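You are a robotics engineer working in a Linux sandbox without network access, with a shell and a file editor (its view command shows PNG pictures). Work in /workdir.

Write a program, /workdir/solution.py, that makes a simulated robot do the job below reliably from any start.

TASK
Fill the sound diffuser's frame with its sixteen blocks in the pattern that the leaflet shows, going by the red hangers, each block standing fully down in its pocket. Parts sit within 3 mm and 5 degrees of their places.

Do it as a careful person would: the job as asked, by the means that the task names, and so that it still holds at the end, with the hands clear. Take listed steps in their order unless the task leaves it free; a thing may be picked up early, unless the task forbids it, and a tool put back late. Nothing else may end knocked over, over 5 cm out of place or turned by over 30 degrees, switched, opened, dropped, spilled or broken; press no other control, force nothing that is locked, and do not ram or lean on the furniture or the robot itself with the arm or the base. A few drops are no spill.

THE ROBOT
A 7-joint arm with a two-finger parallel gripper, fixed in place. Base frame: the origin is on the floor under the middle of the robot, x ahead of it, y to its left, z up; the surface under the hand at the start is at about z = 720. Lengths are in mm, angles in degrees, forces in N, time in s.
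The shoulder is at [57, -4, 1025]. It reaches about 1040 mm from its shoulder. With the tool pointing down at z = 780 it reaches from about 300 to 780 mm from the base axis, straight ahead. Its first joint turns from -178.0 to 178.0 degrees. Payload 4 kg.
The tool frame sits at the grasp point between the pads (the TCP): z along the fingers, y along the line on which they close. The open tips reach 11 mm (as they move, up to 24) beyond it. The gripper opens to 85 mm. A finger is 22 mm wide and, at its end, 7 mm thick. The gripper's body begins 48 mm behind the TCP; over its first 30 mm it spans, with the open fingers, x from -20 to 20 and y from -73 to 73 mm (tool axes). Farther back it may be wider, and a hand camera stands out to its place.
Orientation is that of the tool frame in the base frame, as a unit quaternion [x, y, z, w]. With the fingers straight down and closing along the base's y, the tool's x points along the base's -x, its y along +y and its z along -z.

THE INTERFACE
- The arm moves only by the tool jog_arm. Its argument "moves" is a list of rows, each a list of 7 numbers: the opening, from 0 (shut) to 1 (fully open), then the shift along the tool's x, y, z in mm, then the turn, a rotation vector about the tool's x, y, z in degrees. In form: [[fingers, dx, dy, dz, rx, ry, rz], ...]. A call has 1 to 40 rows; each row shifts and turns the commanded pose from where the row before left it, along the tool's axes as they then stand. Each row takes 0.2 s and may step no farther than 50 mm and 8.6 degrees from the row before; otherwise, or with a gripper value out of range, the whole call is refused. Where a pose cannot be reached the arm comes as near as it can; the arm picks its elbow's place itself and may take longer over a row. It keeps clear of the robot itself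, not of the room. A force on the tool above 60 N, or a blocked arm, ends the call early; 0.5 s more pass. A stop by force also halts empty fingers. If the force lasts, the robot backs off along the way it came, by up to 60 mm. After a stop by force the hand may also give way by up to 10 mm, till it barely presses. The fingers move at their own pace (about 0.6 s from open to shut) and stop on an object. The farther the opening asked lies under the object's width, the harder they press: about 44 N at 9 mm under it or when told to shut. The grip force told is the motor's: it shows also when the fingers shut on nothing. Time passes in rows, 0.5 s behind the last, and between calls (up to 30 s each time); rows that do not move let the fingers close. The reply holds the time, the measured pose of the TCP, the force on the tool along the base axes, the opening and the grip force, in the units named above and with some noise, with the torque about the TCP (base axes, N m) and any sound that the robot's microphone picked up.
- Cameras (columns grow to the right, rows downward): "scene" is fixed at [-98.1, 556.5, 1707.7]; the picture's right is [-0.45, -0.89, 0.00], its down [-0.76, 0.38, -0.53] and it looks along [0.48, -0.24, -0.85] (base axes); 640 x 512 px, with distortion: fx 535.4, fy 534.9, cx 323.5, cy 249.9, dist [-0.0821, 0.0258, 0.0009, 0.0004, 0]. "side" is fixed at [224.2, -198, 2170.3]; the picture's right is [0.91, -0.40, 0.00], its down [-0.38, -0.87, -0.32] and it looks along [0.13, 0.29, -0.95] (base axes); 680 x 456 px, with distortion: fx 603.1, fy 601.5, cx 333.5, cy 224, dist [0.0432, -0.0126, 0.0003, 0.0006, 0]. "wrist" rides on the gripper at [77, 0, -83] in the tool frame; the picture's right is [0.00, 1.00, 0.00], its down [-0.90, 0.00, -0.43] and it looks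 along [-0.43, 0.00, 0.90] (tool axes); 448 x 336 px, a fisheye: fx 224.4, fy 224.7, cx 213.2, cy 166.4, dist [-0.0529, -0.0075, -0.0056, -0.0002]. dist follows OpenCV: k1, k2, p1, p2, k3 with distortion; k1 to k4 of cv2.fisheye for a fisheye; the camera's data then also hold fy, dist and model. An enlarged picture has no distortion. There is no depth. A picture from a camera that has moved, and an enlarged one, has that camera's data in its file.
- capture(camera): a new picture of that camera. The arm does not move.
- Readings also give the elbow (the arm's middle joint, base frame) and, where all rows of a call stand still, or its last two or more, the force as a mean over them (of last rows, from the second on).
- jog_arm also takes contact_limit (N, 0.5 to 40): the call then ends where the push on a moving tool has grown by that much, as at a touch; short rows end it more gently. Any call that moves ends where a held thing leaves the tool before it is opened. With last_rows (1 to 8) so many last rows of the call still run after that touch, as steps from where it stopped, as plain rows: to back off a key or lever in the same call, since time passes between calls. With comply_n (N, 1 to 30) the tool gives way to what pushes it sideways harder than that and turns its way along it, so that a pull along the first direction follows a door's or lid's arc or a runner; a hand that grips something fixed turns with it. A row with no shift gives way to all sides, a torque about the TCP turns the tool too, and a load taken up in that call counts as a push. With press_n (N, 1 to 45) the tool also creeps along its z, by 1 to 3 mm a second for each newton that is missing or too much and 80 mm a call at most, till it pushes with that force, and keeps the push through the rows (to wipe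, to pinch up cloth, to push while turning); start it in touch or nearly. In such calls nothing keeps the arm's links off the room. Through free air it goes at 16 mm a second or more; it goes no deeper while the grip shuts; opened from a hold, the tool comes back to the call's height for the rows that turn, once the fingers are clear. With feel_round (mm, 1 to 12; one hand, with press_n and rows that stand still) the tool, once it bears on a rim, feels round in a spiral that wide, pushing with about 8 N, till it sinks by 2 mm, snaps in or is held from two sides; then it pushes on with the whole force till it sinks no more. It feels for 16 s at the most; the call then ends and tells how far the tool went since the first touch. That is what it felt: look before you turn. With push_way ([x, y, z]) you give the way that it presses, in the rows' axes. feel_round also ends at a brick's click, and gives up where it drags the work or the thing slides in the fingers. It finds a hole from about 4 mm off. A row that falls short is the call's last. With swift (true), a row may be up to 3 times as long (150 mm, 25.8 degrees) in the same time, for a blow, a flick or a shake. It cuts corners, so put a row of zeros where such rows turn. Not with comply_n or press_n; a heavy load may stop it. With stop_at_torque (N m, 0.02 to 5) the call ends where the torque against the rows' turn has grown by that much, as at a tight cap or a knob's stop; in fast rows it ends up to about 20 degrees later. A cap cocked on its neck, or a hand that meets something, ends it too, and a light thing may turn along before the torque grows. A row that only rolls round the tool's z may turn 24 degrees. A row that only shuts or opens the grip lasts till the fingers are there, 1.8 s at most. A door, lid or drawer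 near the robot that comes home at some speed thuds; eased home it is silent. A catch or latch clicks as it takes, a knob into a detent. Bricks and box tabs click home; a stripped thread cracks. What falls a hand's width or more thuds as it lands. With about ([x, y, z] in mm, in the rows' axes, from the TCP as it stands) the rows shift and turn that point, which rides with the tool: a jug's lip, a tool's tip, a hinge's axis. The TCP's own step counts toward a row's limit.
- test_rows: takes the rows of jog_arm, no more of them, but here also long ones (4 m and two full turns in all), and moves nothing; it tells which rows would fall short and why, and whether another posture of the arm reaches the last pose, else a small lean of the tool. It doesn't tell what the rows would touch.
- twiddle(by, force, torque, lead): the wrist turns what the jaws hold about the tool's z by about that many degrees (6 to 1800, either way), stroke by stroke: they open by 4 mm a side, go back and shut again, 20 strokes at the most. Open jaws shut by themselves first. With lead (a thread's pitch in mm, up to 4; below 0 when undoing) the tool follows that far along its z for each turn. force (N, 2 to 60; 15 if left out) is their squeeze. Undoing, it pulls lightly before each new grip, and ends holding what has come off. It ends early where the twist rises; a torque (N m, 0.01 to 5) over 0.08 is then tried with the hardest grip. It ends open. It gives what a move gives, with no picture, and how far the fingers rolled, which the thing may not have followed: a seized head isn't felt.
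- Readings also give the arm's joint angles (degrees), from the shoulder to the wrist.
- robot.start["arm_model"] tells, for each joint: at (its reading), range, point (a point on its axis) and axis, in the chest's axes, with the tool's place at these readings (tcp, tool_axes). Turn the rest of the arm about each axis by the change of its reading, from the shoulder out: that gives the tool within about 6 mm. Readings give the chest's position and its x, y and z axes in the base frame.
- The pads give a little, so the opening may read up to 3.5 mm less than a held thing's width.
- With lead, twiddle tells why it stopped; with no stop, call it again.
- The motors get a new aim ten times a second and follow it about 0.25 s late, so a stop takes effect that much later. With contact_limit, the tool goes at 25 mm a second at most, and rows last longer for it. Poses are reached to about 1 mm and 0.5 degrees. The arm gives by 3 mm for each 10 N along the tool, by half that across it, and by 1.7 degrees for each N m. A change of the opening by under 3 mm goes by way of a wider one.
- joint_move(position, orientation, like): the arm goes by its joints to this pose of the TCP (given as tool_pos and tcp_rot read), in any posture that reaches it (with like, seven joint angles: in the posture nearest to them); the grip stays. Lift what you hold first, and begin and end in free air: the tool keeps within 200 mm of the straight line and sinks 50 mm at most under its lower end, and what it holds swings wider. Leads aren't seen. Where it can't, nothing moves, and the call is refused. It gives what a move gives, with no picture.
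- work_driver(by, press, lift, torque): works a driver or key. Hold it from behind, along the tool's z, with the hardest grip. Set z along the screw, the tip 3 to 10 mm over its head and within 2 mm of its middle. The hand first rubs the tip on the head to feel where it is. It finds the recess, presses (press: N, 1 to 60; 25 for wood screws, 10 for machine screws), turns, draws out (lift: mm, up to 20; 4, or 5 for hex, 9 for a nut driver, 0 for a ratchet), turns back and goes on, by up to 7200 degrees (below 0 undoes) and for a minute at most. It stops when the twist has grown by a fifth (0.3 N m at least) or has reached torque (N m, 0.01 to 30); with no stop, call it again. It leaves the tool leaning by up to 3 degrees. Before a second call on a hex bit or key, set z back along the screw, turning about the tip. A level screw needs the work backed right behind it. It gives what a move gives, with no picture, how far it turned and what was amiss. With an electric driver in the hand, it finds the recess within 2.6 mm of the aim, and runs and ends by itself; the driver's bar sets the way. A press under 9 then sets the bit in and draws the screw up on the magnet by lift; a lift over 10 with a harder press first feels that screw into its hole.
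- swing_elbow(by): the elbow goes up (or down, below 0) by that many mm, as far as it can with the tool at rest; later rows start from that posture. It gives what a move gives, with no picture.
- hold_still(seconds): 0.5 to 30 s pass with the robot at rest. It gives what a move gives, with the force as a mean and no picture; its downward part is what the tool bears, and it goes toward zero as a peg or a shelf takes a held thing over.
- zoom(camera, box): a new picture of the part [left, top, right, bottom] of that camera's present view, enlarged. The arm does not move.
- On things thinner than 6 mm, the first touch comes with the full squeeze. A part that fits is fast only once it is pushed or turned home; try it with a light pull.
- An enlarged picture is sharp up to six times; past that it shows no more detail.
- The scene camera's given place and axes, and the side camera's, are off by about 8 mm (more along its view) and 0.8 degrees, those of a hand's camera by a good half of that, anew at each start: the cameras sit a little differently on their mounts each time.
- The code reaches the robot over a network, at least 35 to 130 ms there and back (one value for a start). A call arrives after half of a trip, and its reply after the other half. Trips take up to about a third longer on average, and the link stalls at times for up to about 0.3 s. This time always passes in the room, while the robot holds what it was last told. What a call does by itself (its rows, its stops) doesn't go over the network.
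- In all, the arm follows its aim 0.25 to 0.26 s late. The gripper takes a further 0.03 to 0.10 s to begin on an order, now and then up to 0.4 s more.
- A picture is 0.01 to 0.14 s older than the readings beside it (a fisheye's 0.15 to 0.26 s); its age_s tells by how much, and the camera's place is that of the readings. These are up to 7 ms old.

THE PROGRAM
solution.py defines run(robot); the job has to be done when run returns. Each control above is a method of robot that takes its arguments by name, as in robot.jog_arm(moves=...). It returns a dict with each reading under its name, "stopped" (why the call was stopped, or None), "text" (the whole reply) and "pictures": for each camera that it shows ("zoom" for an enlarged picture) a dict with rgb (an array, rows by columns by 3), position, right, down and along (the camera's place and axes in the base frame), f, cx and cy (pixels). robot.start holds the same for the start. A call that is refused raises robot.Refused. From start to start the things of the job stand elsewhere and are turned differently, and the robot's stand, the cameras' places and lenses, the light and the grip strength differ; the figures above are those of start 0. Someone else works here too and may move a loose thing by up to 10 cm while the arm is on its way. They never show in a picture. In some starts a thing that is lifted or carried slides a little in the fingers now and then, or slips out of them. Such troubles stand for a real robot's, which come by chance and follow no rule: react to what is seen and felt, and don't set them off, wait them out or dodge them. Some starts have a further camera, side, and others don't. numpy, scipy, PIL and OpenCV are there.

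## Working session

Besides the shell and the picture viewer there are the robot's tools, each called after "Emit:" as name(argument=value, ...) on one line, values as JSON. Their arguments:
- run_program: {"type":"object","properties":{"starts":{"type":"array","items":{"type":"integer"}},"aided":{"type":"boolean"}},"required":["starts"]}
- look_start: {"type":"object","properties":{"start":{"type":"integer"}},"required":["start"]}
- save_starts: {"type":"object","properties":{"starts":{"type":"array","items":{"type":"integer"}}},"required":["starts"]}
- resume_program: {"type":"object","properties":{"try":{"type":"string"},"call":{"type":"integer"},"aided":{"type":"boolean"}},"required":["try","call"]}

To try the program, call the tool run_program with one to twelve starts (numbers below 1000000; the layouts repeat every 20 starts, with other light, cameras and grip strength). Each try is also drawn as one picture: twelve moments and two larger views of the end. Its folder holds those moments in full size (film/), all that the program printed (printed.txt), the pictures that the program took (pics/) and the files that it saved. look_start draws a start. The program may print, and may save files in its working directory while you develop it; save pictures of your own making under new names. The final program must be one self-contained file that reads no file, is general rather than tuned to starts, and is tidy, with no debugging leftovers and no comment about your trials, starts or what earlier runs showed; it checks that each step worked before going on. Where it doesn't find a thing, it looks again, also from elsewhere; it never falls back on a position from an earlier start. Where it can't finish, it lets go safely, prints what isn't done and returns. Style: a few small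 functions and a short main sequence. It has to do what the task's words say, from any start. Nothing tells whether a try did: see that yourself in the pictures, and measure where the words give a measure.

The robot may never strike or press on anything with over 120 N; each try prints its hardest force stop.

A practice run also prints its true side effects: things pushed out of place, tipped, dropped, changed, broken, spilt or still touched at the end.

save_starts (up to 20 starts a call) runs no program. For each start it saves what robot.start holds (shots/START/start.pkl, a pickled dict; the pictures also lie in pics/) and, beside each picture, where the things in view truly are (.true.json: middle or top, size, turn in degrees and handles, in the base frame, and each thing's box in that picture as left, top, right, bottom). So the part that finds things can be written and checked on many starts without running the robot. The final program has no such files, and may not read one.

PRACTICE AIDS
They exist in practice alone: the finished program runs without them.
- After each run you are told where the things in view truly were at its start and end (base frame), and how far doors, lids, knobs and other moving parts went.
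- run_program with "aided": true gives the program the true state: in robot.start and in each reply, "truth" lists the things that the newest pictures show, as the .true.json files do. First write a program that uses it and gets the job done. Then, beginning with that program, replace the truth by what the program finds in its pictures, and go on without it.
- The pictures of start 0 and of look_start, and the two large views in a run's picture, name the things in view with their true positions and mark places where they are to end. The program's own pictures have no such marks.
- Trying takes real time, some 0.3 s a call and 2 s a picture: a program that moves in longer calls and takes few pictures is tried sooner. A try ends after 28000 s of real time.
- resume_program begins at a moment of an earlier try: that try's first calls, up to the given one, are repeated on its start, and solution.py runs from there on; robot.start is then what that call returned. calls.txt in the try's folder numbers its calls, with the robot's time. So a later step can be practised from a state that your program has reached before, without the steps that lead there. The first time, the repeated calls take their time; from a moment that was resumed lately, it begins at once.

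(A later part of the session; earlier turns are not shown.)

```bash
cd /workdir && ls && wc -l src/* && cat build.py && cat src/a_geom.py src/b_view.py
```

```text
armdev.py
base.py
build.py
cal0.pkl
cal13_.pkl
cal14_.pkl
cal15_.pkl
cal19_.pkl
cal1_.pkl
cal2_.pkl
cal5_.pkl
col.py
collect1.py
collect2.py
ds.py
ed.py
lg.sh
meas1.py
meas2.py
mont.py
o1.txt
o2.txt
old
pics
rp.py
runs
shots
slips.py
solution.py
src
src_v1
src_v2
start0
t1.py
t10.py
t11.py
t12.py
t13.py
t14.py
t15.py
t2.py
t20.py
t21.py
t22.py
t23.py
t24.py
t25.py
t26.py
t3.py
t4.py
t5.py
t6.py
t7.py
t8.py
t9.py
world1.pkl
world13.pkl
world14.pkl
world15.pkl
world19.pkl
world2.pkl
world5.pkl
  154 src/a_geom.py
  112 src/b_view.py
  202 src/c_hand.py
  164 src/d_fit.py
  251 src/e_find.py
  154 src/f_plan.py
  373 src/g_job.py
   43 src/z_dev.py
 1453 total
import glob,sys
dev=len(sys.argv)<2
src=''.join(open(f).read().rstrip('\n')+'\n\n\n' for f in sorted(glob.glob('src/[a-z]_*.py' if dev else 'src/[a-y]_*.py'))).rstrip('\n')+'\n'
if not dev: src=''.join(l for l in src.splitlines(True) if '# DEV' not in l)
open('solution.py','w').write(src); compile(src,'solution.py','exec'); print(len(src.splitlines()),'lines')
"""Fill the sound diffuser's frame with its sixteen blocks, as the leaflet's plan shows.

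Lengths are in mm, angles in degrees; a pose is a 4x4 matrix in the base frame.
"""
import itertools
from dataclasses import dataclass, replace

import cv2
import numpy as np
from numpy.linalg import inv, norm
from scipy.ndimage import maximum_filter1d
from scipy.optimize import least_squares
from scipy.spatial import cKDTree
from scipy.spatial.transform import Rotation

X, Y, Z = np.eye(3)
SIGNS = np.array(list(itertools.product((-1.0, 1.0), repeat=3)))

# The kit. The blocks are listed in the order of the leaflet's steps.
HEIGHT = {"cream": 30.0, "orange": 55.0, "teal": 80.0, "brown": 105.0}
WIDTH, CHAMFER = 40.0, 1.2
FRAME_HALF = np.array([98.0, 98.0, 16.0])
PITCH, POCKET_DEPTH = 45.0, 12.0
LEAFLET_HALF, LEAFLET_LEAN = np.array([213.0, 155.5, 1.0]), 60.0
PLAN_SCALE, PLAN_MIDDLE = 0.48, np.array([129.0, -87.0, 1.5])
TABLE_Z, BOARD = 720.0, 9.0


class Trouble(Exception):
    """A step did not work out, so the table has to be looked at anew."""


# ---------------------------------------------------------------- geometry

def unit(v):
    return v / np.maximum(norm(v, axis=-1, keepdims=True), 1e-9)


def wrap(angle):
    return (angle + 180) % 360 - 180


def ramp(x, zero, one):
    return np.clip((x - zero) / (one - zero), 0, 1)


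def pose(place=(0, 0, 0), turn=(0, 0, 0)):
    """Poses from places and rotation vectors; either may be a stack."""
    place, turn = np.broadcast_arrays(np.asarray(place, float), np.radians(turn))
    T = np.zeros(place.shape[:-1] + (4, 4))
    T[..., :3, :3] = Rotation.from_rotvec(turn.reshape(-1, 3).copy()).as_matrix().reshape(T.shape[:-2] + (3, 3))
    T[..., :3, 3], T[..., 3, 3] = place, 1
    return T


def turned(vector):
    return pose(turn=vector)


def from_axes(x, y, z, place):
    T = pose(place)
    T[:3, :3] = Rotation.from_matrix(np.column_stack([x, y, z])).as_matrix()
    return T


def nudged(T, step):
    """T shifted by step[:3] and turned about its own origin by step[3:], in base axes."""
    return pose(T[..., :3, 3] + step[..., :3], step[..., 3:]) @ pose(-T[..., :3, 3]) @ T


def apply(T, points):
    return np.asarray(points, float) @ T[:3, :3].T + T[:3, 3]


def grid(xs, ys, step, z):
    """Points on a level plane, as a flat list."""
    x, y = np.meshgrid(np.arange(xs[0], xs[1] + 1e-6, step), np.arange(ys[0], ys[1] + 1e-6, step))
    return np.column_stack([x.ravel(), y.ravel(), np.full(x.size, float(z))])


def turn_of(T):
    return Rotation.from_matrix(T[..., :3, :3]).as_rotvec(degrees=True)


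def heading(v):
    return np.degrees(np.arctan2(v[..., 1], v[..., 0]))


def angle_between(a, b):
    return np.degrees(np.arctan2(norm(np.cross(a, b), axis=-1), np.sum(a * b, axis=-1)))


@dataclass(eq=False)
class Box:
    """A cuboid; kind names the colour that it shows."""
    T: np.ndarray
    half: np.ndarray
    kind: str = ""

    @property
    def middle(self):
        return self.T[:3, 3]

    def corners(self, margin=0.0):
        return apply(self.T, SIGNS * (self.half + margin))

    def at(self, T):
        return Box(T, self.half, self.kind)

    def slices(self, count):
        along = np.eye(3)[self.half.argmax()] * self.half.max()
        return [Box(self.T @ pose(along * ((2 * k + 1) / count - 1)), self.half - along * (1 - 1 / count))
                for k in range(count)]

    def hides(self, eye, points):
        """Whether the box lies between the eye and each of the points."""
        eye, points = apply(inv(self.T), eye), apply(inv(self.T), points)
        way = points - eye + 1e-9
        a, b = (-self.half - eye) / way, (self.half - eye) / way
        enter, leave = np.minimum(a, b).max(-1), np.maximum(a, b).min(-1)
        return (enter < leave) & (enter < 1) & (leave > 0)


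def block(kind, T):
    return Box(T, np.array([WIDTH, WIDTH, HEIGHT[kind]]) / 2, kind)


def gaps(A, a, B, b):
    """Lower bounds of the distances between boxes with poses A, B and half sizes a, b."""
    R = A[:, :3, :3].transpose(0, 2, 1) @ B[:, :3, :3]
    t = np.einsum("nji,nj->ni", A[:, :3, :3], B[:, :3, 3] - A[:, :3, 3])
    S, i, j = abs(R), [1, 2, 0], [2, 0, 1]
    faces_a = abs(t) - a - np.einsum("nij,nj->ni", S, b)
    faces_b = abs(np.einsum("nij,ni->nj", R, t)) - b - np.einsum("nij,ni->nj", S, a)
    edges = (abs(t[:, j, None] * R[:, i] - t[:, i, None] * R[:, j]) - a[:, i, None] * S[:, j] - a[:, j, None] * S[:, i]
             - b[:, None, i] * S[:, :, j] - b[:, None, j] * S[:, :, i])
    edges = np.where(S < 0.999, edges / np.sqrt(np.maximum(1 - R * R, 1e-3)), -np.inf)
    return np.max([faces_a.max(1), faces_b.max(1), edges.max((1, 2))], axis=0)


def clearances(poses, parts, obstacles, enough=40.0):
    """For each pose of a body made of parts, its least distance from the obstacles."""
    least = np.full(len(poses), enough)
    if obstacles:
        A, a = poses[:, None] @ np.array([p.T for p in parts]), np.array([p.half for p in parts])
        B, b = np.array([o.T for o in obstacles]), np.array([o.half for o in obstacles])
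        local = np.einsum("oji,npoj->npoi", B[:, :3, :3], A[:, :, None, :3, 3] - B[:, :3, 3])
        rough = norm(np.maximum(abs(local) - b, 0), axis=-1) - norm(a, axis=1)[:, None]
        n, p, o = np.nonzero(rough < enough)
        if len(n):
            np.minimum.at(least, n, gaps(A[n, p], a[p], B[o], b[o]))
    return least


# ---------------------------------------------------------------- pictures

def camera_pose(picture):
    return from_axes(picture["right"], picture["down"], picture["along"], picture["position"])


def sample(image, uv, outside=0):
    """The image's values at the pixel places uv."""
    flat = np.asarray(uv, np.float32).reshape(-1, 2)
    padded = np.pad(flat, ((0, 1024 - len(flat) % 1024), (0, 0))).reshape(-1, 1024, 2)
    values = cv2.remap(image, padded, None, cv2.INTER_LINEAR, borderValue=(outside,) * 3)
    return values.reshape((-1,) + image.shape[2:])[:len(flat)].reshape(uv.shape[:-1] + image.shape[2:])


def tints(rgb):
    """The logarithms of red and of blue against green, and of green itself."""
    log = np.log(rgb + 4)
    return log[..., 0] - log[..., 1], log[..., 2] - log[..., 1], log[..., 1]


def smoothed(image, width):
    small = cv2.resize(image, None, fx=0.25, fy=0.25, interpolation=cv2.INTER_AREA)
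    return cv2.resize(cv2.GaussianBlur(small, (0, 0), width / 4), image.shape[::-1])


def table_tint(views, bearing):
    """The commonest tint of the bright pixels where the table is expected."""
    points = apply(turned(Z * bearing), grid((380, 850), (-300, 300), 8, TABLE_Z))
    red, blue, light = tints(np.vstack([sample(v.rgb, v.project(points)) for v in views]))
    tint = np.column_stack([red, blue])[(light > np.percentile(light, 90) - 0.7) & (red < 0.15)]
    tries = tint[::len(tint) // 200 + 1]
    near = norm(tint - tries[:, None], axis=-1) < 0.03
    return tint[near[near.sum(1).argmax()]].mean(0).astype(np.float32)


def colour_maps(rgb, tint):
    """How much each pixel looks like each material, going by its colour against the table's."""
    red, blue, light = tints(rgb)
    red, blue = red - tint[0], blue - tint[1]
    plain = (np.hypot(red, blue) < 0.04) & (light > np.percentile(light, 80) - 0.9)
    level = np.median(light[plain]) if plain.sum() > 300 else np.percentile(light, 70)
    plain = (plain & (abs(light - level) < 0.5)).astype(np.float32)
    light = light - level - smoothed(plain * (light - level), 20) / (smoothed(plain, 20) + 0.03)
    rosy = red + 0.4 * blue + 0.07 * ramp(light, -0.8, -1.4)
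    table = ramp(np.hypot(red, blue), 0.075, 0.045) * ramp(light, 0.28, 0.18) * ramp(light, -1.3, -1.0)
    orange = ramp(red + 0.18 * light, 0.31, 0.37) * ramp(blue, -0.10, -0.16)
    brown = (ramp(rosy, 0.19, 0.23) * ramp(rosy, 0.52, 0.44) * ramp(light, 0.15, 0.0) * ramp(red, 0.1, 0.15)
             * (1 - orange))
    teal = ramp(red + 0.5 * blue, -0.07, -0.13) * ramp(red, 0.08, 0.02) * ramp(abs(blue + 0.08), 0.38, 0.28)
    cream = ((1 - table) * (1 - teal) * ramp(red - blue, 0.32, 0.25) * ramp(red, 0.18, 0.15)
             * ramp(light, -0.1, 0.05))
    wood = ramp(red - blue, 0.14, 0.2) * ramp(red, 0.1, 0.14) * ramp(rosy, 0.24, 0.2) * (1 - cream) * (1 - orange)
    hanger = ramp(rosy, 0.42, 0.5) * ramp(blue, -0.22, -0.14)
    return dict(table=table, cream=cream, orange=orange, teal=teal, brown=brown, wood=wood, hanger=hanger,
                light=light)


class View:
    """A picture with its camera; hand holds the boxes of the gripper that were in the way."""

    def __init__(self, picture, camera=None, hand=()):
        self.rgb = cv2.GaussianBlur(picture["rgb"].astype(np.float32), (0, 0), 0.6)
        self.size = np.array(self.rgb.shape[1::-1])
        self.stated = self.T = camera_pose(picture) if camera is None else camera
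        self.focal = np.array([picture["f"], picture.get("fy", picture["f"])])
        self.centre = np.array([picture["cx"], picture["cy"]])
        self.model, self.dist = picture.get("model"), picture.get("dist")
        self.hand, self.maps, self.clear = list(hand), {}, None

    @property
    def eye(self):
        return self.T[:3, 3]

    def project(self, points):
        local = (points - self.eye) @ self.T[:3, :3]
        side, depth, k = local[..., :2], local[..., 2], self.dist
        off = np.sqrt(np.einsum("...i,...i", side, side)) + 1e-9
        if self.model == "fisheye":
            r = np.minimum(np.arctan2(off, depth), 1.35)
            r = r * np.polyval([k[3], k[2], k[1], k[0], 1], r * r)
        else:
            r = off / np.maximum(depth, 1e-3)
            if self.model:
                r = r * np.polyval([k[4], k[1], k[0], 1], np.minimum(r * r, 1.5))
        return side * (r / off)[..., None] * self.focal + self.centre

    def outline(self, boxes, margin=0.0):
        """The mask of the pixels that the boxes cover."""
        mask = np.zeros(self.rgb.shape[:2], np.uint8)
        for box in boxes:
            corners = box.corners(margin)
            points = np.vstack([corners, (corners[:, None] + corners).reshape(-1, 3) / 2])
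            points = points[(points - self.eye) @ self.T[:3, 2] > 5]
            if len(points) > 2:
                uv = np.clip(self.project(points), -5000, 5000)
                cv2.fillConvexPoly(mask, cv2.convexHull(uv.round().astype(np.int32)), 1)
        return mask.astype(np.float32)

    def develop(self, tint, mount_error=np.eye(4)):
        """Correct the camera's pose, and tell the materials and the pixels that show the room."""
        self.T = self.stated @ mount_error
        self.maps = colour_maps(self.rgb, tint)
        self.clear = 1 - self.outline([piece for box in self.hand for piece in box.slices(4)], 2.0)
        if self.model == "fisheye":
            rows, columns = np.indices(self.clear.shape)
            self.clear *= np.hypot(columns - self.centre[0], rows - self.centre[1]) < 0.98 * self.focal[0]
        return self

    def sees(self, points):
        return sample(self.clear, self.project(points)) > 0.99
```

```bash
cd /workdir && cat src/c_hand.py
```

```text
# ---------------------------------------------------------------- the hand and the arm

FULL_OPENING, RELEASE = 85.0, 49.0
TOUCH, PUSH = 4.0, 10.0  # N
SURVEY_Z = TABLE_Z + 340
PATIENCE = 6  # setbacks in a row after which a step is given up
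TRAVEL_Z = TABLE_Z + 2 * FRAME_HALF[2] + max(HEIGHT.values()) + 10  # the empty hand keeps above this
CARRY_Z = TABLE_Z + 45  # a block is carried this low where nothing is in its way
DOWN = turned(X * 180)


def tip_reach(opening):
    return float(np.interp(opening, [0, 40, 50, 65, 85], [24.0, 22.5, 20.7, 17.5, 11.0]))


def span(x, y, z):
    low, high = np.sort([x, y, z], axis=1).T
    return Box(pose((low + high) / 2), (high - low) / 2)


def finger_boxes(opening):
    """The two fingers, then their links and the palm, in the tool frame."""
    pad, tip = opening / 2, tip_reach(opening)
    layers = [(11, pad, pad + 7.5, tip - 8, tip), (12, pad, pad + 16, tip - 36, tip - 6),
              (15, pad, pad + 32, tip - 56, tip - 34), (20, 16, min(pad + 40, 74), -115, tip - 54)]
    return [span((-x, x), (side * inner, side * outer), z) for x, inner, outer, *z in layers
            for side in (-1, 1)] + [span((-20, 20), (-16, 16), (-115, -48))]


def hand_boxes(opening):
    """The fingers, the wrist and the cameras, in the tool frame."""
    return finger_boxes(opening) + [span((-40, 40), (-45, 45), (-150, -72)), span((-47, 47), (-47, 47), (-360, -150)),
                                    span((40, 102), (-18, 18), (-135, -72)), span((40, 88), (-52, 52), (-205, -140)),
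                                    span((-60, -35), (-22, 22), (-140, -78))]


def lowest(poses, parts):
    """For each pose of a body made of parts, the height of its lowest point."""
    corners = np.vstack([part.corners() for part in parts])
    return (poses[:, 2, :3] @ corners.T).min(1) + poses[:, 2, 3]


class Arm:
    """The arm, its fingers' opening, the block that they hold (in the tool frame), and the poses that led to trouble."""

    def __init__(self, robot):
        self.robot, self.reading, self.opening, self.held = robot, robot.start, FULL_OPENING, None
        model = robot.start["arm_model"]
        joints = np.vstack([model["point"], model["tcp"]]) + robot.start["chest position"]
        self.shoulder = np.array([*joints[0, :2], joints[1, 2]])
        self.links = norm(np.diff(joints[1::2], axis=0), axis=1)
        self.spoilt = []
        self.mount = inv(self.tool) @ camera_pose(robot.start["pictures"]["wrist"])

    @property
    def tool(self):
        T = pose(self.reading["tool_pos"])
        T[:3, :3] = Rotation.from_quat(self.reading["tcp_rot"]).as_matrix()
        return T

    @property
    def body(self):
        return hand_boxes(WIDTH) + [self.held] if self.held else hand_boxes(self.opening)

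    def wrists(self, poses):
        return poses[:, :3, 3] - self.links[2] * poses[:, :3, 2] - self.shoulder

    def postures(self, poses):
        """The joint angles that give the poses with the elbow up."""
        upper, fore, wrist = self.links[0], self.links[1], self.wrists(poses)
        swing = np.arctan2(wrist[:, 1], wrist[:, 0])
        bend = np.arccos(np.clip((np.sum(wrist ** 2, 1) - upper ** 2 - fore ** 2) / (2 * upper * fore), -1, 1))
        lift = (np.arctan2(norm(wrist[:, :2], axis=1), wrist[:, 2])
                - np.arctan2(fore * np.sin(bend), upper + fore * np.cos(bend)))
        M = Rotation.from_euler("ZY", np.column_stack([swing, lift + bend])).inv().as_matrix() @ poses[:, :3, :3]
        return np.degrees(np.column_stack([swing, lift, 0 * bend, bend, -np.arctan2(M[:, 1, 2], M[:, 0, 2]),
                                           np.arccos(M[:, 2, 2]), np.arctan2(M[:, 2, 1], M[:, 2, 0])]))

    def ease(self, poses):
        """How many degrees each pose keeps from the joints' limits and from singular postures."""
        q = abs(self.postures(poses)).T
        return np.min([q[3] - 14, 143 - q[3], 150 - q[4], q[5] - 10, 114 - q[5], 165 - q[6]], axis=0)

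    def can_follow(self, path):
        return self.ease(path).min() > 0 and abs(np.diff(self.postures(path), axis=0)).max(initial=0) < 45

    def line(self, start, goal, stride=40.0):
        """The poses from start to goal; the hand turns the way that keeps its last joint in range."""
        ends = []
        for T in (start, goal):
            lean = unit(np.cross(-Z, T[:3, 2])) * angle_between(-Z, T[:3, 2])
            bearing = heading(self.wrists(T[None])[0])
            ends.append([*T[:3, 3], *lean, bearing + wrap(heading((turned(-lean) @ T)[:3, 0]) - bearing)])
        way = np.subtract(*ends)
        count = int(max(norm(way[:3]) / stride, (norm(way[3:6]) + abs(way[6])) / 8)) + 2
        steps = np.linspace(*ends, count)
        return pose(steps[:, :3], steps[:, 3:6]) @ turned(np.outer(steps[:, 6], Z)) @ DOWN

    def within_reach(self, poses):
        """The poses, drawn in towards the shoulder where they are too far."""
        wrist = self.wrists(poses)
        reach = np.sqrt(np.maximum((0.988 * self.links[:2].sum()) ** 2 - wrist[:, 2] ** 2, 0))
        return pose(unit(wrist * [1, 1, 0]) * np.minimum(reach - norm(wrist[:, :2], axis=1), 0)[:, None]) @ poses

    def aloft(self, T, parts, height=TRAVEL_Z):
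        """The pose raised till the parts are above the height."""
        return self.within_reach(pose(Z * max(height - lowest(T[None], parts)[0], 0))[None] @ T)[0]

    def skim(self, path, parts, obstacles):
        """The path at the least heights at which the parts pass well clear of the obstacles."""
        own = lowest(path, parts)
        floor = np.maximum(own, TRAVEL_Z)
        if parts[-1].kind:
            floor = np.maximum(np.r_[own[0], 0 * own[1:-1], own[-1]], CARRY_Z)
        lifts = np.arange(0, 135, 12)
        tries = self.within_reach((pose((floor + lifts[:, None] - own)[..., None] * Z) @ path).reshape(-1, 4, 4))
        heights = floor + lifts[clearances(tries, parts, obstacles, 22.0).reshape(len(lifts), -1).argmax(0)]
        return self.within_reach(pose(np.outer(maximum_filter1d(heights, 5) - own, Z)) @ path)

    def route(self, start, goal, parts, obstacles):
        """A clear way up, across and down, as three paths; None if there is none."""
        room = np.minimum(clearances(np.array([start, goal]), parts, obstacles) - 1.5, 12)
        level = self.line(start, goal, 25)
        inward = -unit((level[:, :3, 3] - self.shoulder) * [1, 1, 0])
        swell = np.sin(np.linspace(0, np.pi, len(level)))[:, None]
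        for bow in (0, 70, -70, 140, 220):
            across = self.skim(pose(swell * bow * inward) @ level, parts, obstacles)
            legs = self.line(start, across[0], 20), across, self.line(across[-1], goal, 20)
            if all(self.can_follow(path) and clearances(path, parts, obstacles).min() >= needed
                   for path, needed in zip(legs, (room[0], room.min(), room[1]))):
                return legs
        return None

    def follow(self, path, touch=None):
        """Run through the poses. With touch (N), stop at a contact. Returns whether the arm arrived."""
        rows, guard = [], {"contact_limit": touch} if touch else {}
        slack = 8 + 0.02 * norm(path[-1, :3, 3] - self.tool[:3, 3])
        for step in inv(np.concatenate([[self.tool], path[:-1]])) @ path:
            count = int(max(norm(step[:3, 3]) / 48, norm(turn_of(step)) / 8.4)) + 1
            rows += [[*step[:3, 3] / count, *turn_of(step) / count]] * count
        rows = np.insert(rows + [[0] * 6] * 2, 0, 0 if self.held else self.opening / FULL_OPENING, axis=1)
        for first in range(0, len(rows), 40):
            self.reading = self.robot.jog_arm(moves=rows[first:first + 40].tolist(), **guard)
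            if self.reading["stopped"]:
                break
        if self.held and self.reading["gripper_width"] < 25:
            self.held = None
            raise Trouble("a block has slipped out of the fingers")
        miss = inv(path[-1]) @ self.tool
        return not self.reading["stopped"] and norm(miss[:3, 3]) < slack and norm(turn_of(miss)) < 4

    def move(self, *paths, touch=None):
        if not self.follow(np.concatenate(paths), touch):
            raise Trouble(f"the arm stopped on its way: {self.reading['stopped'] or 'it fell short'}")

    def settle(self, goal, touch=None):
        """Go straight to the goal, and make up for what the arm misses it by."""
        for _ in range(3):
            miss = inv(goal) @ self.tool
            if norm(miss[:3, 3]) < 0.7 and norm(turn_of(miss)) < 0.3:
                break
            self.move(self.line(self.tool, goal)[1:], touch=touch)

    def feel_to(self, goal, touch):
        """Go slowly and straight towards the goal; returns how far short of it the tool was stopped."""
        self.follow(self.line(self.tool, goal, 10)[1:], touch)
        return norm(self.tool[:3, 3] - goal[:3, 3])

    def set_fingers(self, opening):
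        """Open the fingers to this width, or shut them with 0; returns the width that they reach."""
        self.held, self.opening = None, opening
        self.reading = self.robot.jog_arm(moves=[[opening / FULL_OPENING] + [0] * 6] * 4)
        return self.reading["gripper_width"]

    def swing_to(self, goal):
        """Go to the goal by the joints, into the elbow-up posture; returns whether there was a way."""
        try:
            self.reading = self.robot.joint_move(
                position=goal[:3, 3].tolist(), orientation=Rotation.from_matrix(goal[:3, :3]).as_quat().tolist(),
                like=self.postures(goal[None])[0].tolist())
        except self.robot.Refused:
            return False
        return True

    def station(self, radius, tilt, bearing):
        """A pose high over the table, with the camera outwards."""
        return pose(self.shoulder * [1, 1, 0], Z * bearing) @ pose((radius, 0, SURVEY_Z), -Y * tilt) @ DOWN

    def unfold(self, bearing):
        """Rise, and take the elbow-up posture high over the table at this bearing."""
        self.follow(self.line(self.tool, self.aloft(self.tool, self.body, SURVEY_Z - 10)))
        if not any(self.swing_to(self.station(radius, 20, bearing + aside))
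                   for radius in (420, 500) for aside in (-40, -10, 20, 50)):
            raise Trouble("the arm finds no way out of its posture")

    def straighten(self, bearing):
        """Bring the elbow back up if it has strayed."""
        joints, wanted = self.reading["joint angles"], self.postures(self.tool[None])[0]
        if abs(joints[0] - wanted[0]) > 70 or abs(wanted[6]) > 165:
            self.unfold(bearing)
        elif abs(joints[2]) > 25:
            self.reading = self.robot.swing_elbow(by=150)
```

```bash
cd /workdir && cat src/g_job.py
```

```text
# ---------------------------------------------------------------- looking

class Bench:
    """The arm, its camera, and what is known of the things on the table."""

    def __init__(self, robot):
        self.robot, self.arm = robot, Arm(robot)
        self.lens = View(robot.start["pictures"]["wrist"])
        self.bearing = heading(self.arm.tool[:3, 3])
        self.tint = self.mount_error = self.bare = self.leaflet = self.frame = self.focus = None
        self.plan, self.seated, self.loose, self.surveys = {}, set(), [], 0

    @property
    def contents(self):
        return [seat(cell, self.plan[cell]) for cell in sorted(self.seated)]

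    def obstacles(self, *apart):
        paper = [] if self.leaflet is None else placed(self.leaflet, [SHEET, STAND])
        frame = [] if self.frame is None else placed(self.frame, [Box(np.eye(4), FRAME_HALF)] + self.contents)
        return paper + frame + [box for box in self.loose if box not in apart]

    def empty(self, kind):
        return [cell for cell in CELLS if self.plan.get(cell) == kind and cell not in self.seated]

    def develop(self, views):
        return [view.develop(self.tint, np.eye(4) if self.mount_error is None else self.mount_error) for view in views]

    def picture(self, boxes=(), margin=0.0):
        """A picture of the hand camera, enlarged round the boxes if there are any."""
        arm = self.arm
        self.lens.T = arm.tool @ arm.mount
        if boxes:
            uv = self.lens.project(np.vstack([box.corners(margin) for box in boxes]))
            part = np.clip([uv.min(0), uv.max(0)], 0, self.lens.size).astype(int)
            picture = self.robot.zoom(camera="wrist", box=part.ravel().tolist())["pictures"]["zoom"]
        else:
            picture = self.robot.capture(camera="wrist")["pictures"]["wrist"]
        view = View(picture, self.lens.T, placed(arm.tool, finger_boxes(arm.reading["gripper_width"])))
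        return view if self.tint is None else self.develop([view])[0]

    def travel(self, goal):
        """Go to the goal over the things, feeling the way down; returns False if there is no clear way."""
        arm = self.arm
        route = arm.route(arm.tool, goal, arm.body, self.obstacles())
        if route:
            up, across, down = route
            arm.move(up, across, across[-1:])
            if norm(down[0, :3, 3] - goal[:3, 3]) > 1:
                arm.move(down[1:], touch=TOUCH)
        return route is not None

    def look_at(self, box, yaw, tilt, distance, aside=0.0, above=15.0):
        """An enlarged picture of the box, as a list; it is empty if the arm cannot get to such a view."""
        arm = self.arm
        for farther, turn, lean in itertools.product((0, 50, 110), (0, -25, 25), (0, 20, 40)):
            camera = turned(Z * heading(box.middle - arm.shoulder)) @ turned(-Y * lean) @ turned(Z * (yaw + turn))
            camera = camera @ DOWN @ turned(Y * tilt) @ turned(turn_of(arm.mount))
            sight = (camera @ turned(X * above) @ turned(Y * aside))[:3, 2]
            tool = (pose(box.middle - (distance + farther) * sight) @ camera @ inv(arm.mount))[None]
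            if (lowest(tool, arm.body) > TRAVEL_Z and clearances(tool, arm.body, self.obstacles()) > 25
                    and self.travel(tool[0])):
                return [self.picture([box], 15)]
        return []


def look_round(bench, box):
    """Enlarged pictures of the box from four sides."""
    stations = [(-130, 0, 290, -20), (-45, -15, 300, 20), (45, 10, 320, -20), (130, -12, 290, 20)]
    if bench.arm.postures(bench.arm.tool[None])[0, 6] < 0:
        stations.reverse()
    return [view for station in stations for view in bench.look_at(box, *station)]


def sweep(bench):
    """Wide pictures of the whole table, from somewhat other places each time."""
    arm, views, shift = bench.arm, [], (0, 6, -6)[bench.surveys % 3]
    arm.opening = FULL_OPENING
    if not bench.surveys:
        scene = View(bench.robot.capture(camera="scene")["pictures"]["scene"])
        scene.develop(table_tint([scene], bench.bearing))
        bench.bearing = heading(table_box(bare_table([scene])).middle)
        arm.unfold(bench.bearing)
    bench.surveys += 1
    arm.straighten(bench.bearing)
    for radius, tilt, bearings in ((300, 15, np.linspace(-55, 55, 6)), (570, 20, np.linspace(42, -42, 4))):
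        for bearing in bearings:
            goal = arm.station(radius + 3 * abs(shift), tilt, bench.bearing + bearing + shift)
            if not (views and arm.swing_to(goal) or bench.travel(goal)):
                high = arm.aloft(arm.tool, arm.body, SURVEY_Z - 10)
                arm.move(arm.line(arm.tool, high), arm.line(high, goal))
            views.append(bench.picture())
    if bench.mount_error is None:
        bench.tint = table_tint(views, bench.bearing)
    return bench.develop(views)


def locate_frame(bench, views, table):
    """Find the frame, and the first time the camera's error too; returns the close pictures of it."""
    contents = bench.contents
    rough = find_frame(views, table, bench.leaflet, contents)
    guesses, bench.frame = [] if bench.mount_error is None else [bench.frame], rough
    rise = max([0] + [box.half[2] - POCKET_DEPTH / 2 for box in contents])
    close = look_round(bench, Box(rough @ pose(Z * rise), FRAME_HALF + [10, 10, rise]))
    if len(close) < 3:
        raise Trouble("the frame cannot be seen from enough sides")
    if bench.mount_error is None:
        error, frame = calibrate(close, views, rough)
        bench.frame, bench.mount_error = turn_to_hangers(close, frame), error
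        note('calibrated', error[:3, 3].round(1), turn_of(error).round(2), bench.frame[:3, 3].round(1), turn_of(bench.frame).round(2))  # DEV
        bench.develop(views)
        return bench.develop(close)
    guesses += [rough @ pose(shift) for shift in (0 * X, 10 * X, -10 * X, 10 * Y, -10 * Y)]
    fit = best_fit(align(close, [RIM] + contents, T, LEVEL * 5, (10, 5, 2.5, 1.5)) for T in guesses)
    note('frame', rough[:3, 3].round(1), turn_of(rough).round(1), fit.T[:3, 3].round(1), turn_of(fit.T).round(1), fit.support)  # DEV
    if fit.support < 0.5:
        raise Trouble("the frame is not found")
    bench.frame = turn_to_hangers(close, fit.T)
    return close


def is_seated(bench, views, cell):
    """Whether the pictures show the cell's block fully down in its pocket; a single one tells less exactly."""
    box, = placed(bench.frame, [seat(cell, bench.plan[cell])])
    others = placed(bench.frame, [seat(other, bench.plan[other]) for other in bench.seated - {cell}] + [SLAB])
    fit = align(views, [box.at(np.eye(4))], box.T, [1, 1, 2, 0.5, 0.5, 1], (3, 2, 1.5), others)
    off = inv(box.T) @ fit.T
    note('seated?', cell, box.kind, off[:3, 3].round(1), turn_of(off).round(1), round(fit.support, 2))  # DEV
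    slack = 1 if len(views) > 1 else 2
    return fit.support > 0.45 and abs(off[:3, 3]).max() < 2.6 * slack and norm(turn_of(off)) < 4 * slack


def survey(bench):
    """Find the leaflet, the frame and the blocks, and see which pockets are filled."""
    views = sweep(bench)
    bench.bare = bare_table(views)
    table = table_box(bench.bare)
    bench.bearing, bench.leaflet = heading(table.middle), find_leaflet(views, table)
    close = locate_frame(bench, views, table)
    if not bench.plan:
        plan, = placed(bench.leaflet, [replace(PLAN, half=PLAN.half + [20, 20, 0])])
        yaw = wrap(heading(bench.leaflet[:3, 1]) - heading(plan.middle)) / 2
        readings = [read_plan(view, bench.leaflet) for aside in (-15, 15)
                    for view in bench.look_at(plan, yaw, 10, 270, aside, 25)]
        if not readings or readings[0] != readings[-1]:
            raise Trouble("the leaflet's plan is not legible")
        bench.plan = readings[0]
        note('plan', [''.join(bench.plan[c, r][0] for c in range(4)) for r in (3, 2, 1, 0)])  # DEV
    bench.seated = {cell for cell in bench.seated if is_seated(bench, close, cell)}
    if bench.focus is not None:
        close += look_round(bench, Box(pose([*bench.focus[:2], TABLE_Z + 40]), np.array([110.0, 110, 40])))
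    found, bench.focus = find_blocks(views + close, table, bench.leaflet, bench.frame,
                                     placed(bench.frame, bench.contents))
    bench.loose = []
    for box in found:
        cells = [cell for cell in bench.empty(box.kind) if abs(box.T[2, 2]) > 0.99
                 and norm(apply(bench.frame, seat(cell, box.kind).middle) - box.middle) < 2.8]
        bench.seated.update(cells)
        bench.loose += [] if cells else [box]
    note('survey', len(bench.seated), [(b.kind, *b.middle.round(1).tolist(), round(tilt_of(b.T[None] @ DOWN)[0])) for b in bench.loose])  # DEV


# ---------------------------------------------------------------- handling

def nearby_poses(T, spread, count):
    """T itself, and then poses shifted and turned at random about its own axes."""
    steps = np.random.default_rng(0).normal(size=(count, 6)) * spread
    return [T, *T @ pose(steps[:, :3], steps[:, 3:])]


def look_at_held(bench):
    """Measure how the block sits in the fingers; returns whether the picture shows that."""
    arm = bench.arm
    view = bench.picture(placed(arm.tool, [arm.held]), 14)
    pads = pose(Z * (tip_reach(WIDTH) - 11))
    downhill = unit(arm.tool[2, :3] * [-1, 0, -1])
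    guesses = [arm.tool @ pads @ pose(downhill * slide) for slide in (0, 5, 10, 15)]
    guesses += nearby_poses(guesses[1], [4, 0, 5, 0, 12, 0], 40)
    fit = best_fit((align([view], placed(inv(pads), [arm.held]), T, [3, 0.5, 3, 0.3, 4, 0.3], (4, 2.5, 1.5))
                    for T in guesses), 0.93)
    moved = inv(arm.tool) @ fit.T @ inv(pads)
    note('held', moved[:3, 3].round(1), turn_of(moved).round(1), round(fit.support, 2))  # DEV
    if fit.support > 0.5:
        arm.held = arm.held.at(moved @ arm.held.T)
    return fit.support > 0.5


def take(bench, grasp):
    """Look at the block from close by, and grip it. Returns False if it lies otherwise than planned for."""
    arm, box = bench.arm, grasp.box
    arm.opening, bench.focus = grasp.opening, box.middle
    arm.straighten(bench.bearing)
    if not bench.travel(grasp.standoff):
        raise Trouble("there is no clear way to the block")
    view, others = bench.picture([box], 14), bench.obstacles(box)
    fit = best_fit(fit_edges([view], box.at(T), others, (4, 2.5, 1.5)) for T in nearby_poses(box.T, [2.5] * 3 + [5] * 3, 10))
    off = inv(box.T) @ fit.T
    note('take', box.kind, box.middle.round(), 'tilt', tilt_of(grasp.tool[None]).round(), grasp.opening, off[:3, 3].round(1), turn_of(off).round(1), round(fit.support, 2))  # DEV
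    if fit.support < 0.5:
        raise Trouble(f"a {box.kind} block is not where it was seen before")
    tool, box.T = fit.T @ inv(box.T) @ grasp.tool, fit.T
    if norm(off[:3, 3]) > 4 or norm(turn_of(off)) > 6:
        return False
    arm.move(arm.line(arm.tool, tool @ pose(-Z * 45)), arm.line(tool @ pose(-Z * 45), tool), touch=TOUCH)
    arm.settle(tool, TOUCH)
    miss = (inv(arm.tool) @ tool)[:3, 3] * [1, 0, 1]
    width = arm.set_fingers(0)
    note('grip', width, miss.round(1), arm.reading['force'], arm.reading['joint angles'])  # DEV
    if not WIDTH - 5 < width < WIDTH + 4:
        arm.set_fingers(min(max(grasp.opening, width + 10), FULL_OPENING))
        raise Trouble("the fingers did not close on the block's sides")
    arm.held = grasp.held.at(pose(miss) @ grasp.held.T)
    bench.loose.remove(box)
    bench.focus = None
    return True


def let_go(arm, opening):
    arm.set_fingers(opening)
    arm.move(arm.line(arm.tool, arm.tool @ pose(-Z * STANDOFF), 15)[1:])


def set_down(bench, goal):
    """Rest the held block on the table as the tool pose goal would; returns whether that spot took it."""
    arm = bench.arm
    rest = goal @ arm.held.T
    if not bench.travel(pose(Z * 25) @ goal):
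        return False
    slack = 5 if look_at_held(bench) else 20
    goal = rest @ inv(arm.held.T)
    if lowest(goal[None], hand_boxes(WIDTH)) < TABLE_Z + 1 or arm.ease(goal[None]) < 0:
        return False
    arm.settle(pose(Z * 12) @ goal, TOUCH)
    short = arm.feel_to(pose(-Z * slack) @ goal, TOUCH)
    note('set down', rest[:3, 3].round(), 'tilt', tilt_of(goal[None]).round(), round(short - slack, 1), arm.reading['stopped'], arm.reading['force'], arm.reading['joint angles'])  # DEV
    if short > 2 * slack:
        bench.bare = bench.bare[norm(bench.bare - rest[:3, 3], axis=1) > 60]
        return False
    bench.loose.append(arm.held.at(rest))
    let_go(arm, 60.0)
    return True


def seat_poses(bench, cells):
    """The ways to stand the held block in one of the cells, as (cell, pose in the frame); best first."""
    arm = bench.arm
    flip = np.eye(4) if upper_end(arm.held)[2] > 0 else DOWN
    ways = [(cell, seat(cell, arm.held.kind).T @ turned(Z * turn) @ flip) for cell in cells for turn in (0, 90, 180, 270)]
    tools = bench.frame @ np.array([T for _, T in ways]) @ inv(arm.held.T)
    room = clearances(pose(Z * 4) @ tools, hand_boxes(RELEASE), bench.obstacles())
    cost = awkwardness(arm, tools) + 3 * ramp(room, 12, 0) ** 2 - norm(tools[:, :2, 3], axis=1) / 500
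    return [ways[k] for k in np.argsort(cost) if room[k] > 0 and arm.ease(tools[k:k + 1]) > 0]


def track_frame(bench):
    """Check the frame's pose with a picture from above a pocket."""
    arm = bench.arm
    fit = align([bench.picture()], [RIM] + DIVIDERS + bench.contents, bench.frame, LEVEL * [2, 2, 0, 0, 0, 1], (2.5, 1.5),
                placed(arm.tool, [replace(arm.held, half=arm.held.half + 2)]) + bench.loose)
    off = inv(bench.frame) @ fit.T
    note('track', off[:3, 3].round(1), turn_of(off).round(1), round(fit.support, 2))  # DEV
    if fit.support < 0.5 or norm(off[:3, 3]) > 4:
        raise Trouble("the frame is not where it was seen before")
    bench.frame = fit.T


def insert(bench, cells):
    """Stand the held block in one of the cells, and check that it is fully down."""
    arm = bench.arm
    hover = Z * (max([POCKET_DEPTH] + [2 * box.half[2] for box in bench.contents]) + 15)
    for attempt in range(4):
        for cell, T in seat_poses(bench, cells):
            if bench.travel(pose(hover) @ bench.frame @ T @ inv(arm.held.T)):
                break
        else:
            raise Trouble("there is no clear way to a pocket")
        track_frame(bench)
        if not look_at_held(bench):
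            raise Trouble("the block is not seen in the fingers")
        goal = bench.frame @ T @ inv(arm.held.T)
        mouth = pose(Z * (POCKET_DEPTH + 5)) @ goal
        arm.settle(pose(hover) @ goal, TOUCH)
        if arm.feel_to(mouth, TOUCH) < 3:
            arm.settle(mouth, TOUCH)
            arm.feel_to(pose(-Z * 4) @ goal, PUSH)
        height = arm.tool[2, 3] - goal[2, 3]
        note('insert', cell, (inv(goal) @ arm.tool)[:3, 3].round(1), arm.reading['stopped'], arm.reading['force'], arm.reading['joint angles'])  # DEV
        if height < 5:
            break
        arm.move(arm.line(arm.tool, pose(hover - Z * height) @ arm.tool, 10)[1:])
    else:
        raise Trouble("the block does not go into its pocket")
    bench.seated.add(cell)
    let_go(arm, RELEASE)
    if not is_seated(bench, [bench.picture(placed(bench.frame, [seat(cell, bench.plan[cell])]), 10)], cell):
        raise Trouble("the block is not seen fully down in its pocket")


def advance(bench, kind):
    """Seat a block of this kind, or make the move that has to come before that."""
    arm = bench.arm
    wanted = sorted((box for box in bench.loose if box.kind == kind), key=lambda box: norm(box.middle[:2]))
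    if not wanted:
        raise Trouble(f"a {kind} block is not found")
    grasp = plan_next(arm, wanted, bench.loose, bench.obstacles(*bench.loose), bench.bare)
    try:
        if not take(bench, grasp):
            return
        if grasp.goal is None:
            insert(bench, bench.empty(kind))
        elif not set_down(bench, grasp.goal @ grasp.held.T @ inv(arm.held.T)):
            raise Trouble("the block cannot be set down as planned")
    except Trouble:
        arm.spoilt.append(grasp.tool)
        raise


def free_hand(bench):
    """Set down what the hand holds, and rise clear of everything."""
    arm = bench.arm
    for _ in range(8):
        try:
            if not arm.held and arm.opening < WIDTH:
                bench.focus = arm.tool[:3, 3]
            if not arm.held:
                arm.opening = max(arm.opening, RELEASE)
            arm.move(arm.line(arm.tool, arm.aloft(arm.tool, arm.body), 15), touch=3 * PUSH)
            if not arm.held:
                return
            look_at_held(bench)
            spots, upward = free_spots(arm, bench.bare, bench.obstacles()), upper_side(arm.tool @ arm.held.T)
            goals = [goal for side in (upper_end(arm.held), upward)
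                     for goal, _ in set_down_poses(arm, arm.held, side, arm.tool[:3, 3], spots, bench.obstacles())[:10]]
            goals = [goal for goal in goals if arm.route(arm.tool, goal, arm.body, bench.obstacles())]
            if goals and not set_down(bench, goals[0]):
                arm.spoilt.append(goals[0])
        except (Trouble, bench.robot.Refused) as trouble:
            print(f"While freeing the hand, {trouble}.")
    if arm.held:
        arm.feel_to(pose(Z * (TABLE_Z - arm.tool[2, 3])) @ arm.tool, TOUCH)
        let_go(arm, 60.0)


# ---------------------------------------------------------------- the job

def run(robot):
    bench, setbacks = Bench(robot), dict.fromkeys([None, *HEIGHT], 0)
    while setbacks[None] < PATIENCE and bench.surveys < 40:
        kind = None
        try:
            survey(bench)
            setbacks[None] = 0
            kinds = [kind for kind in HEIGHT if bench.empty(kind) and setbacks[kind] < PATIENCE]
            if not kinds:
                break
            for kind in kinds:
                for _ in range(30):
                    left = len(bench.empty(kind))
                    if left:
                        advance(bench, kind)
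                    setbacks[kind] *= len(bench.empty(kind)) == left
                if bench.empty(kind):
                    raise Trouble(f"the {kind} blocks are not all seated")
        except (Trouble, robot.Refused) as trouble:
            print(f"Looking again, because {trouble}.")
            setbacks[kind] += 1
        free_hand(bench)
    missing = [f"{len(bench.empty(kind))} {kind}" for kind in HEIGHT if bench.empty(kind)]
    if not bench.plan or setbacks[None]:
        print("Not done: the things on the table could not be made out.")
    if missing:
        print(f"Not done: {', '.join(missing)} block(s) are not in their pockets.")
    elif bench.plan and not setbacks[None]:
        print("Done: all sixteen blocks stand in their pockets as the leaflet shows.")
```

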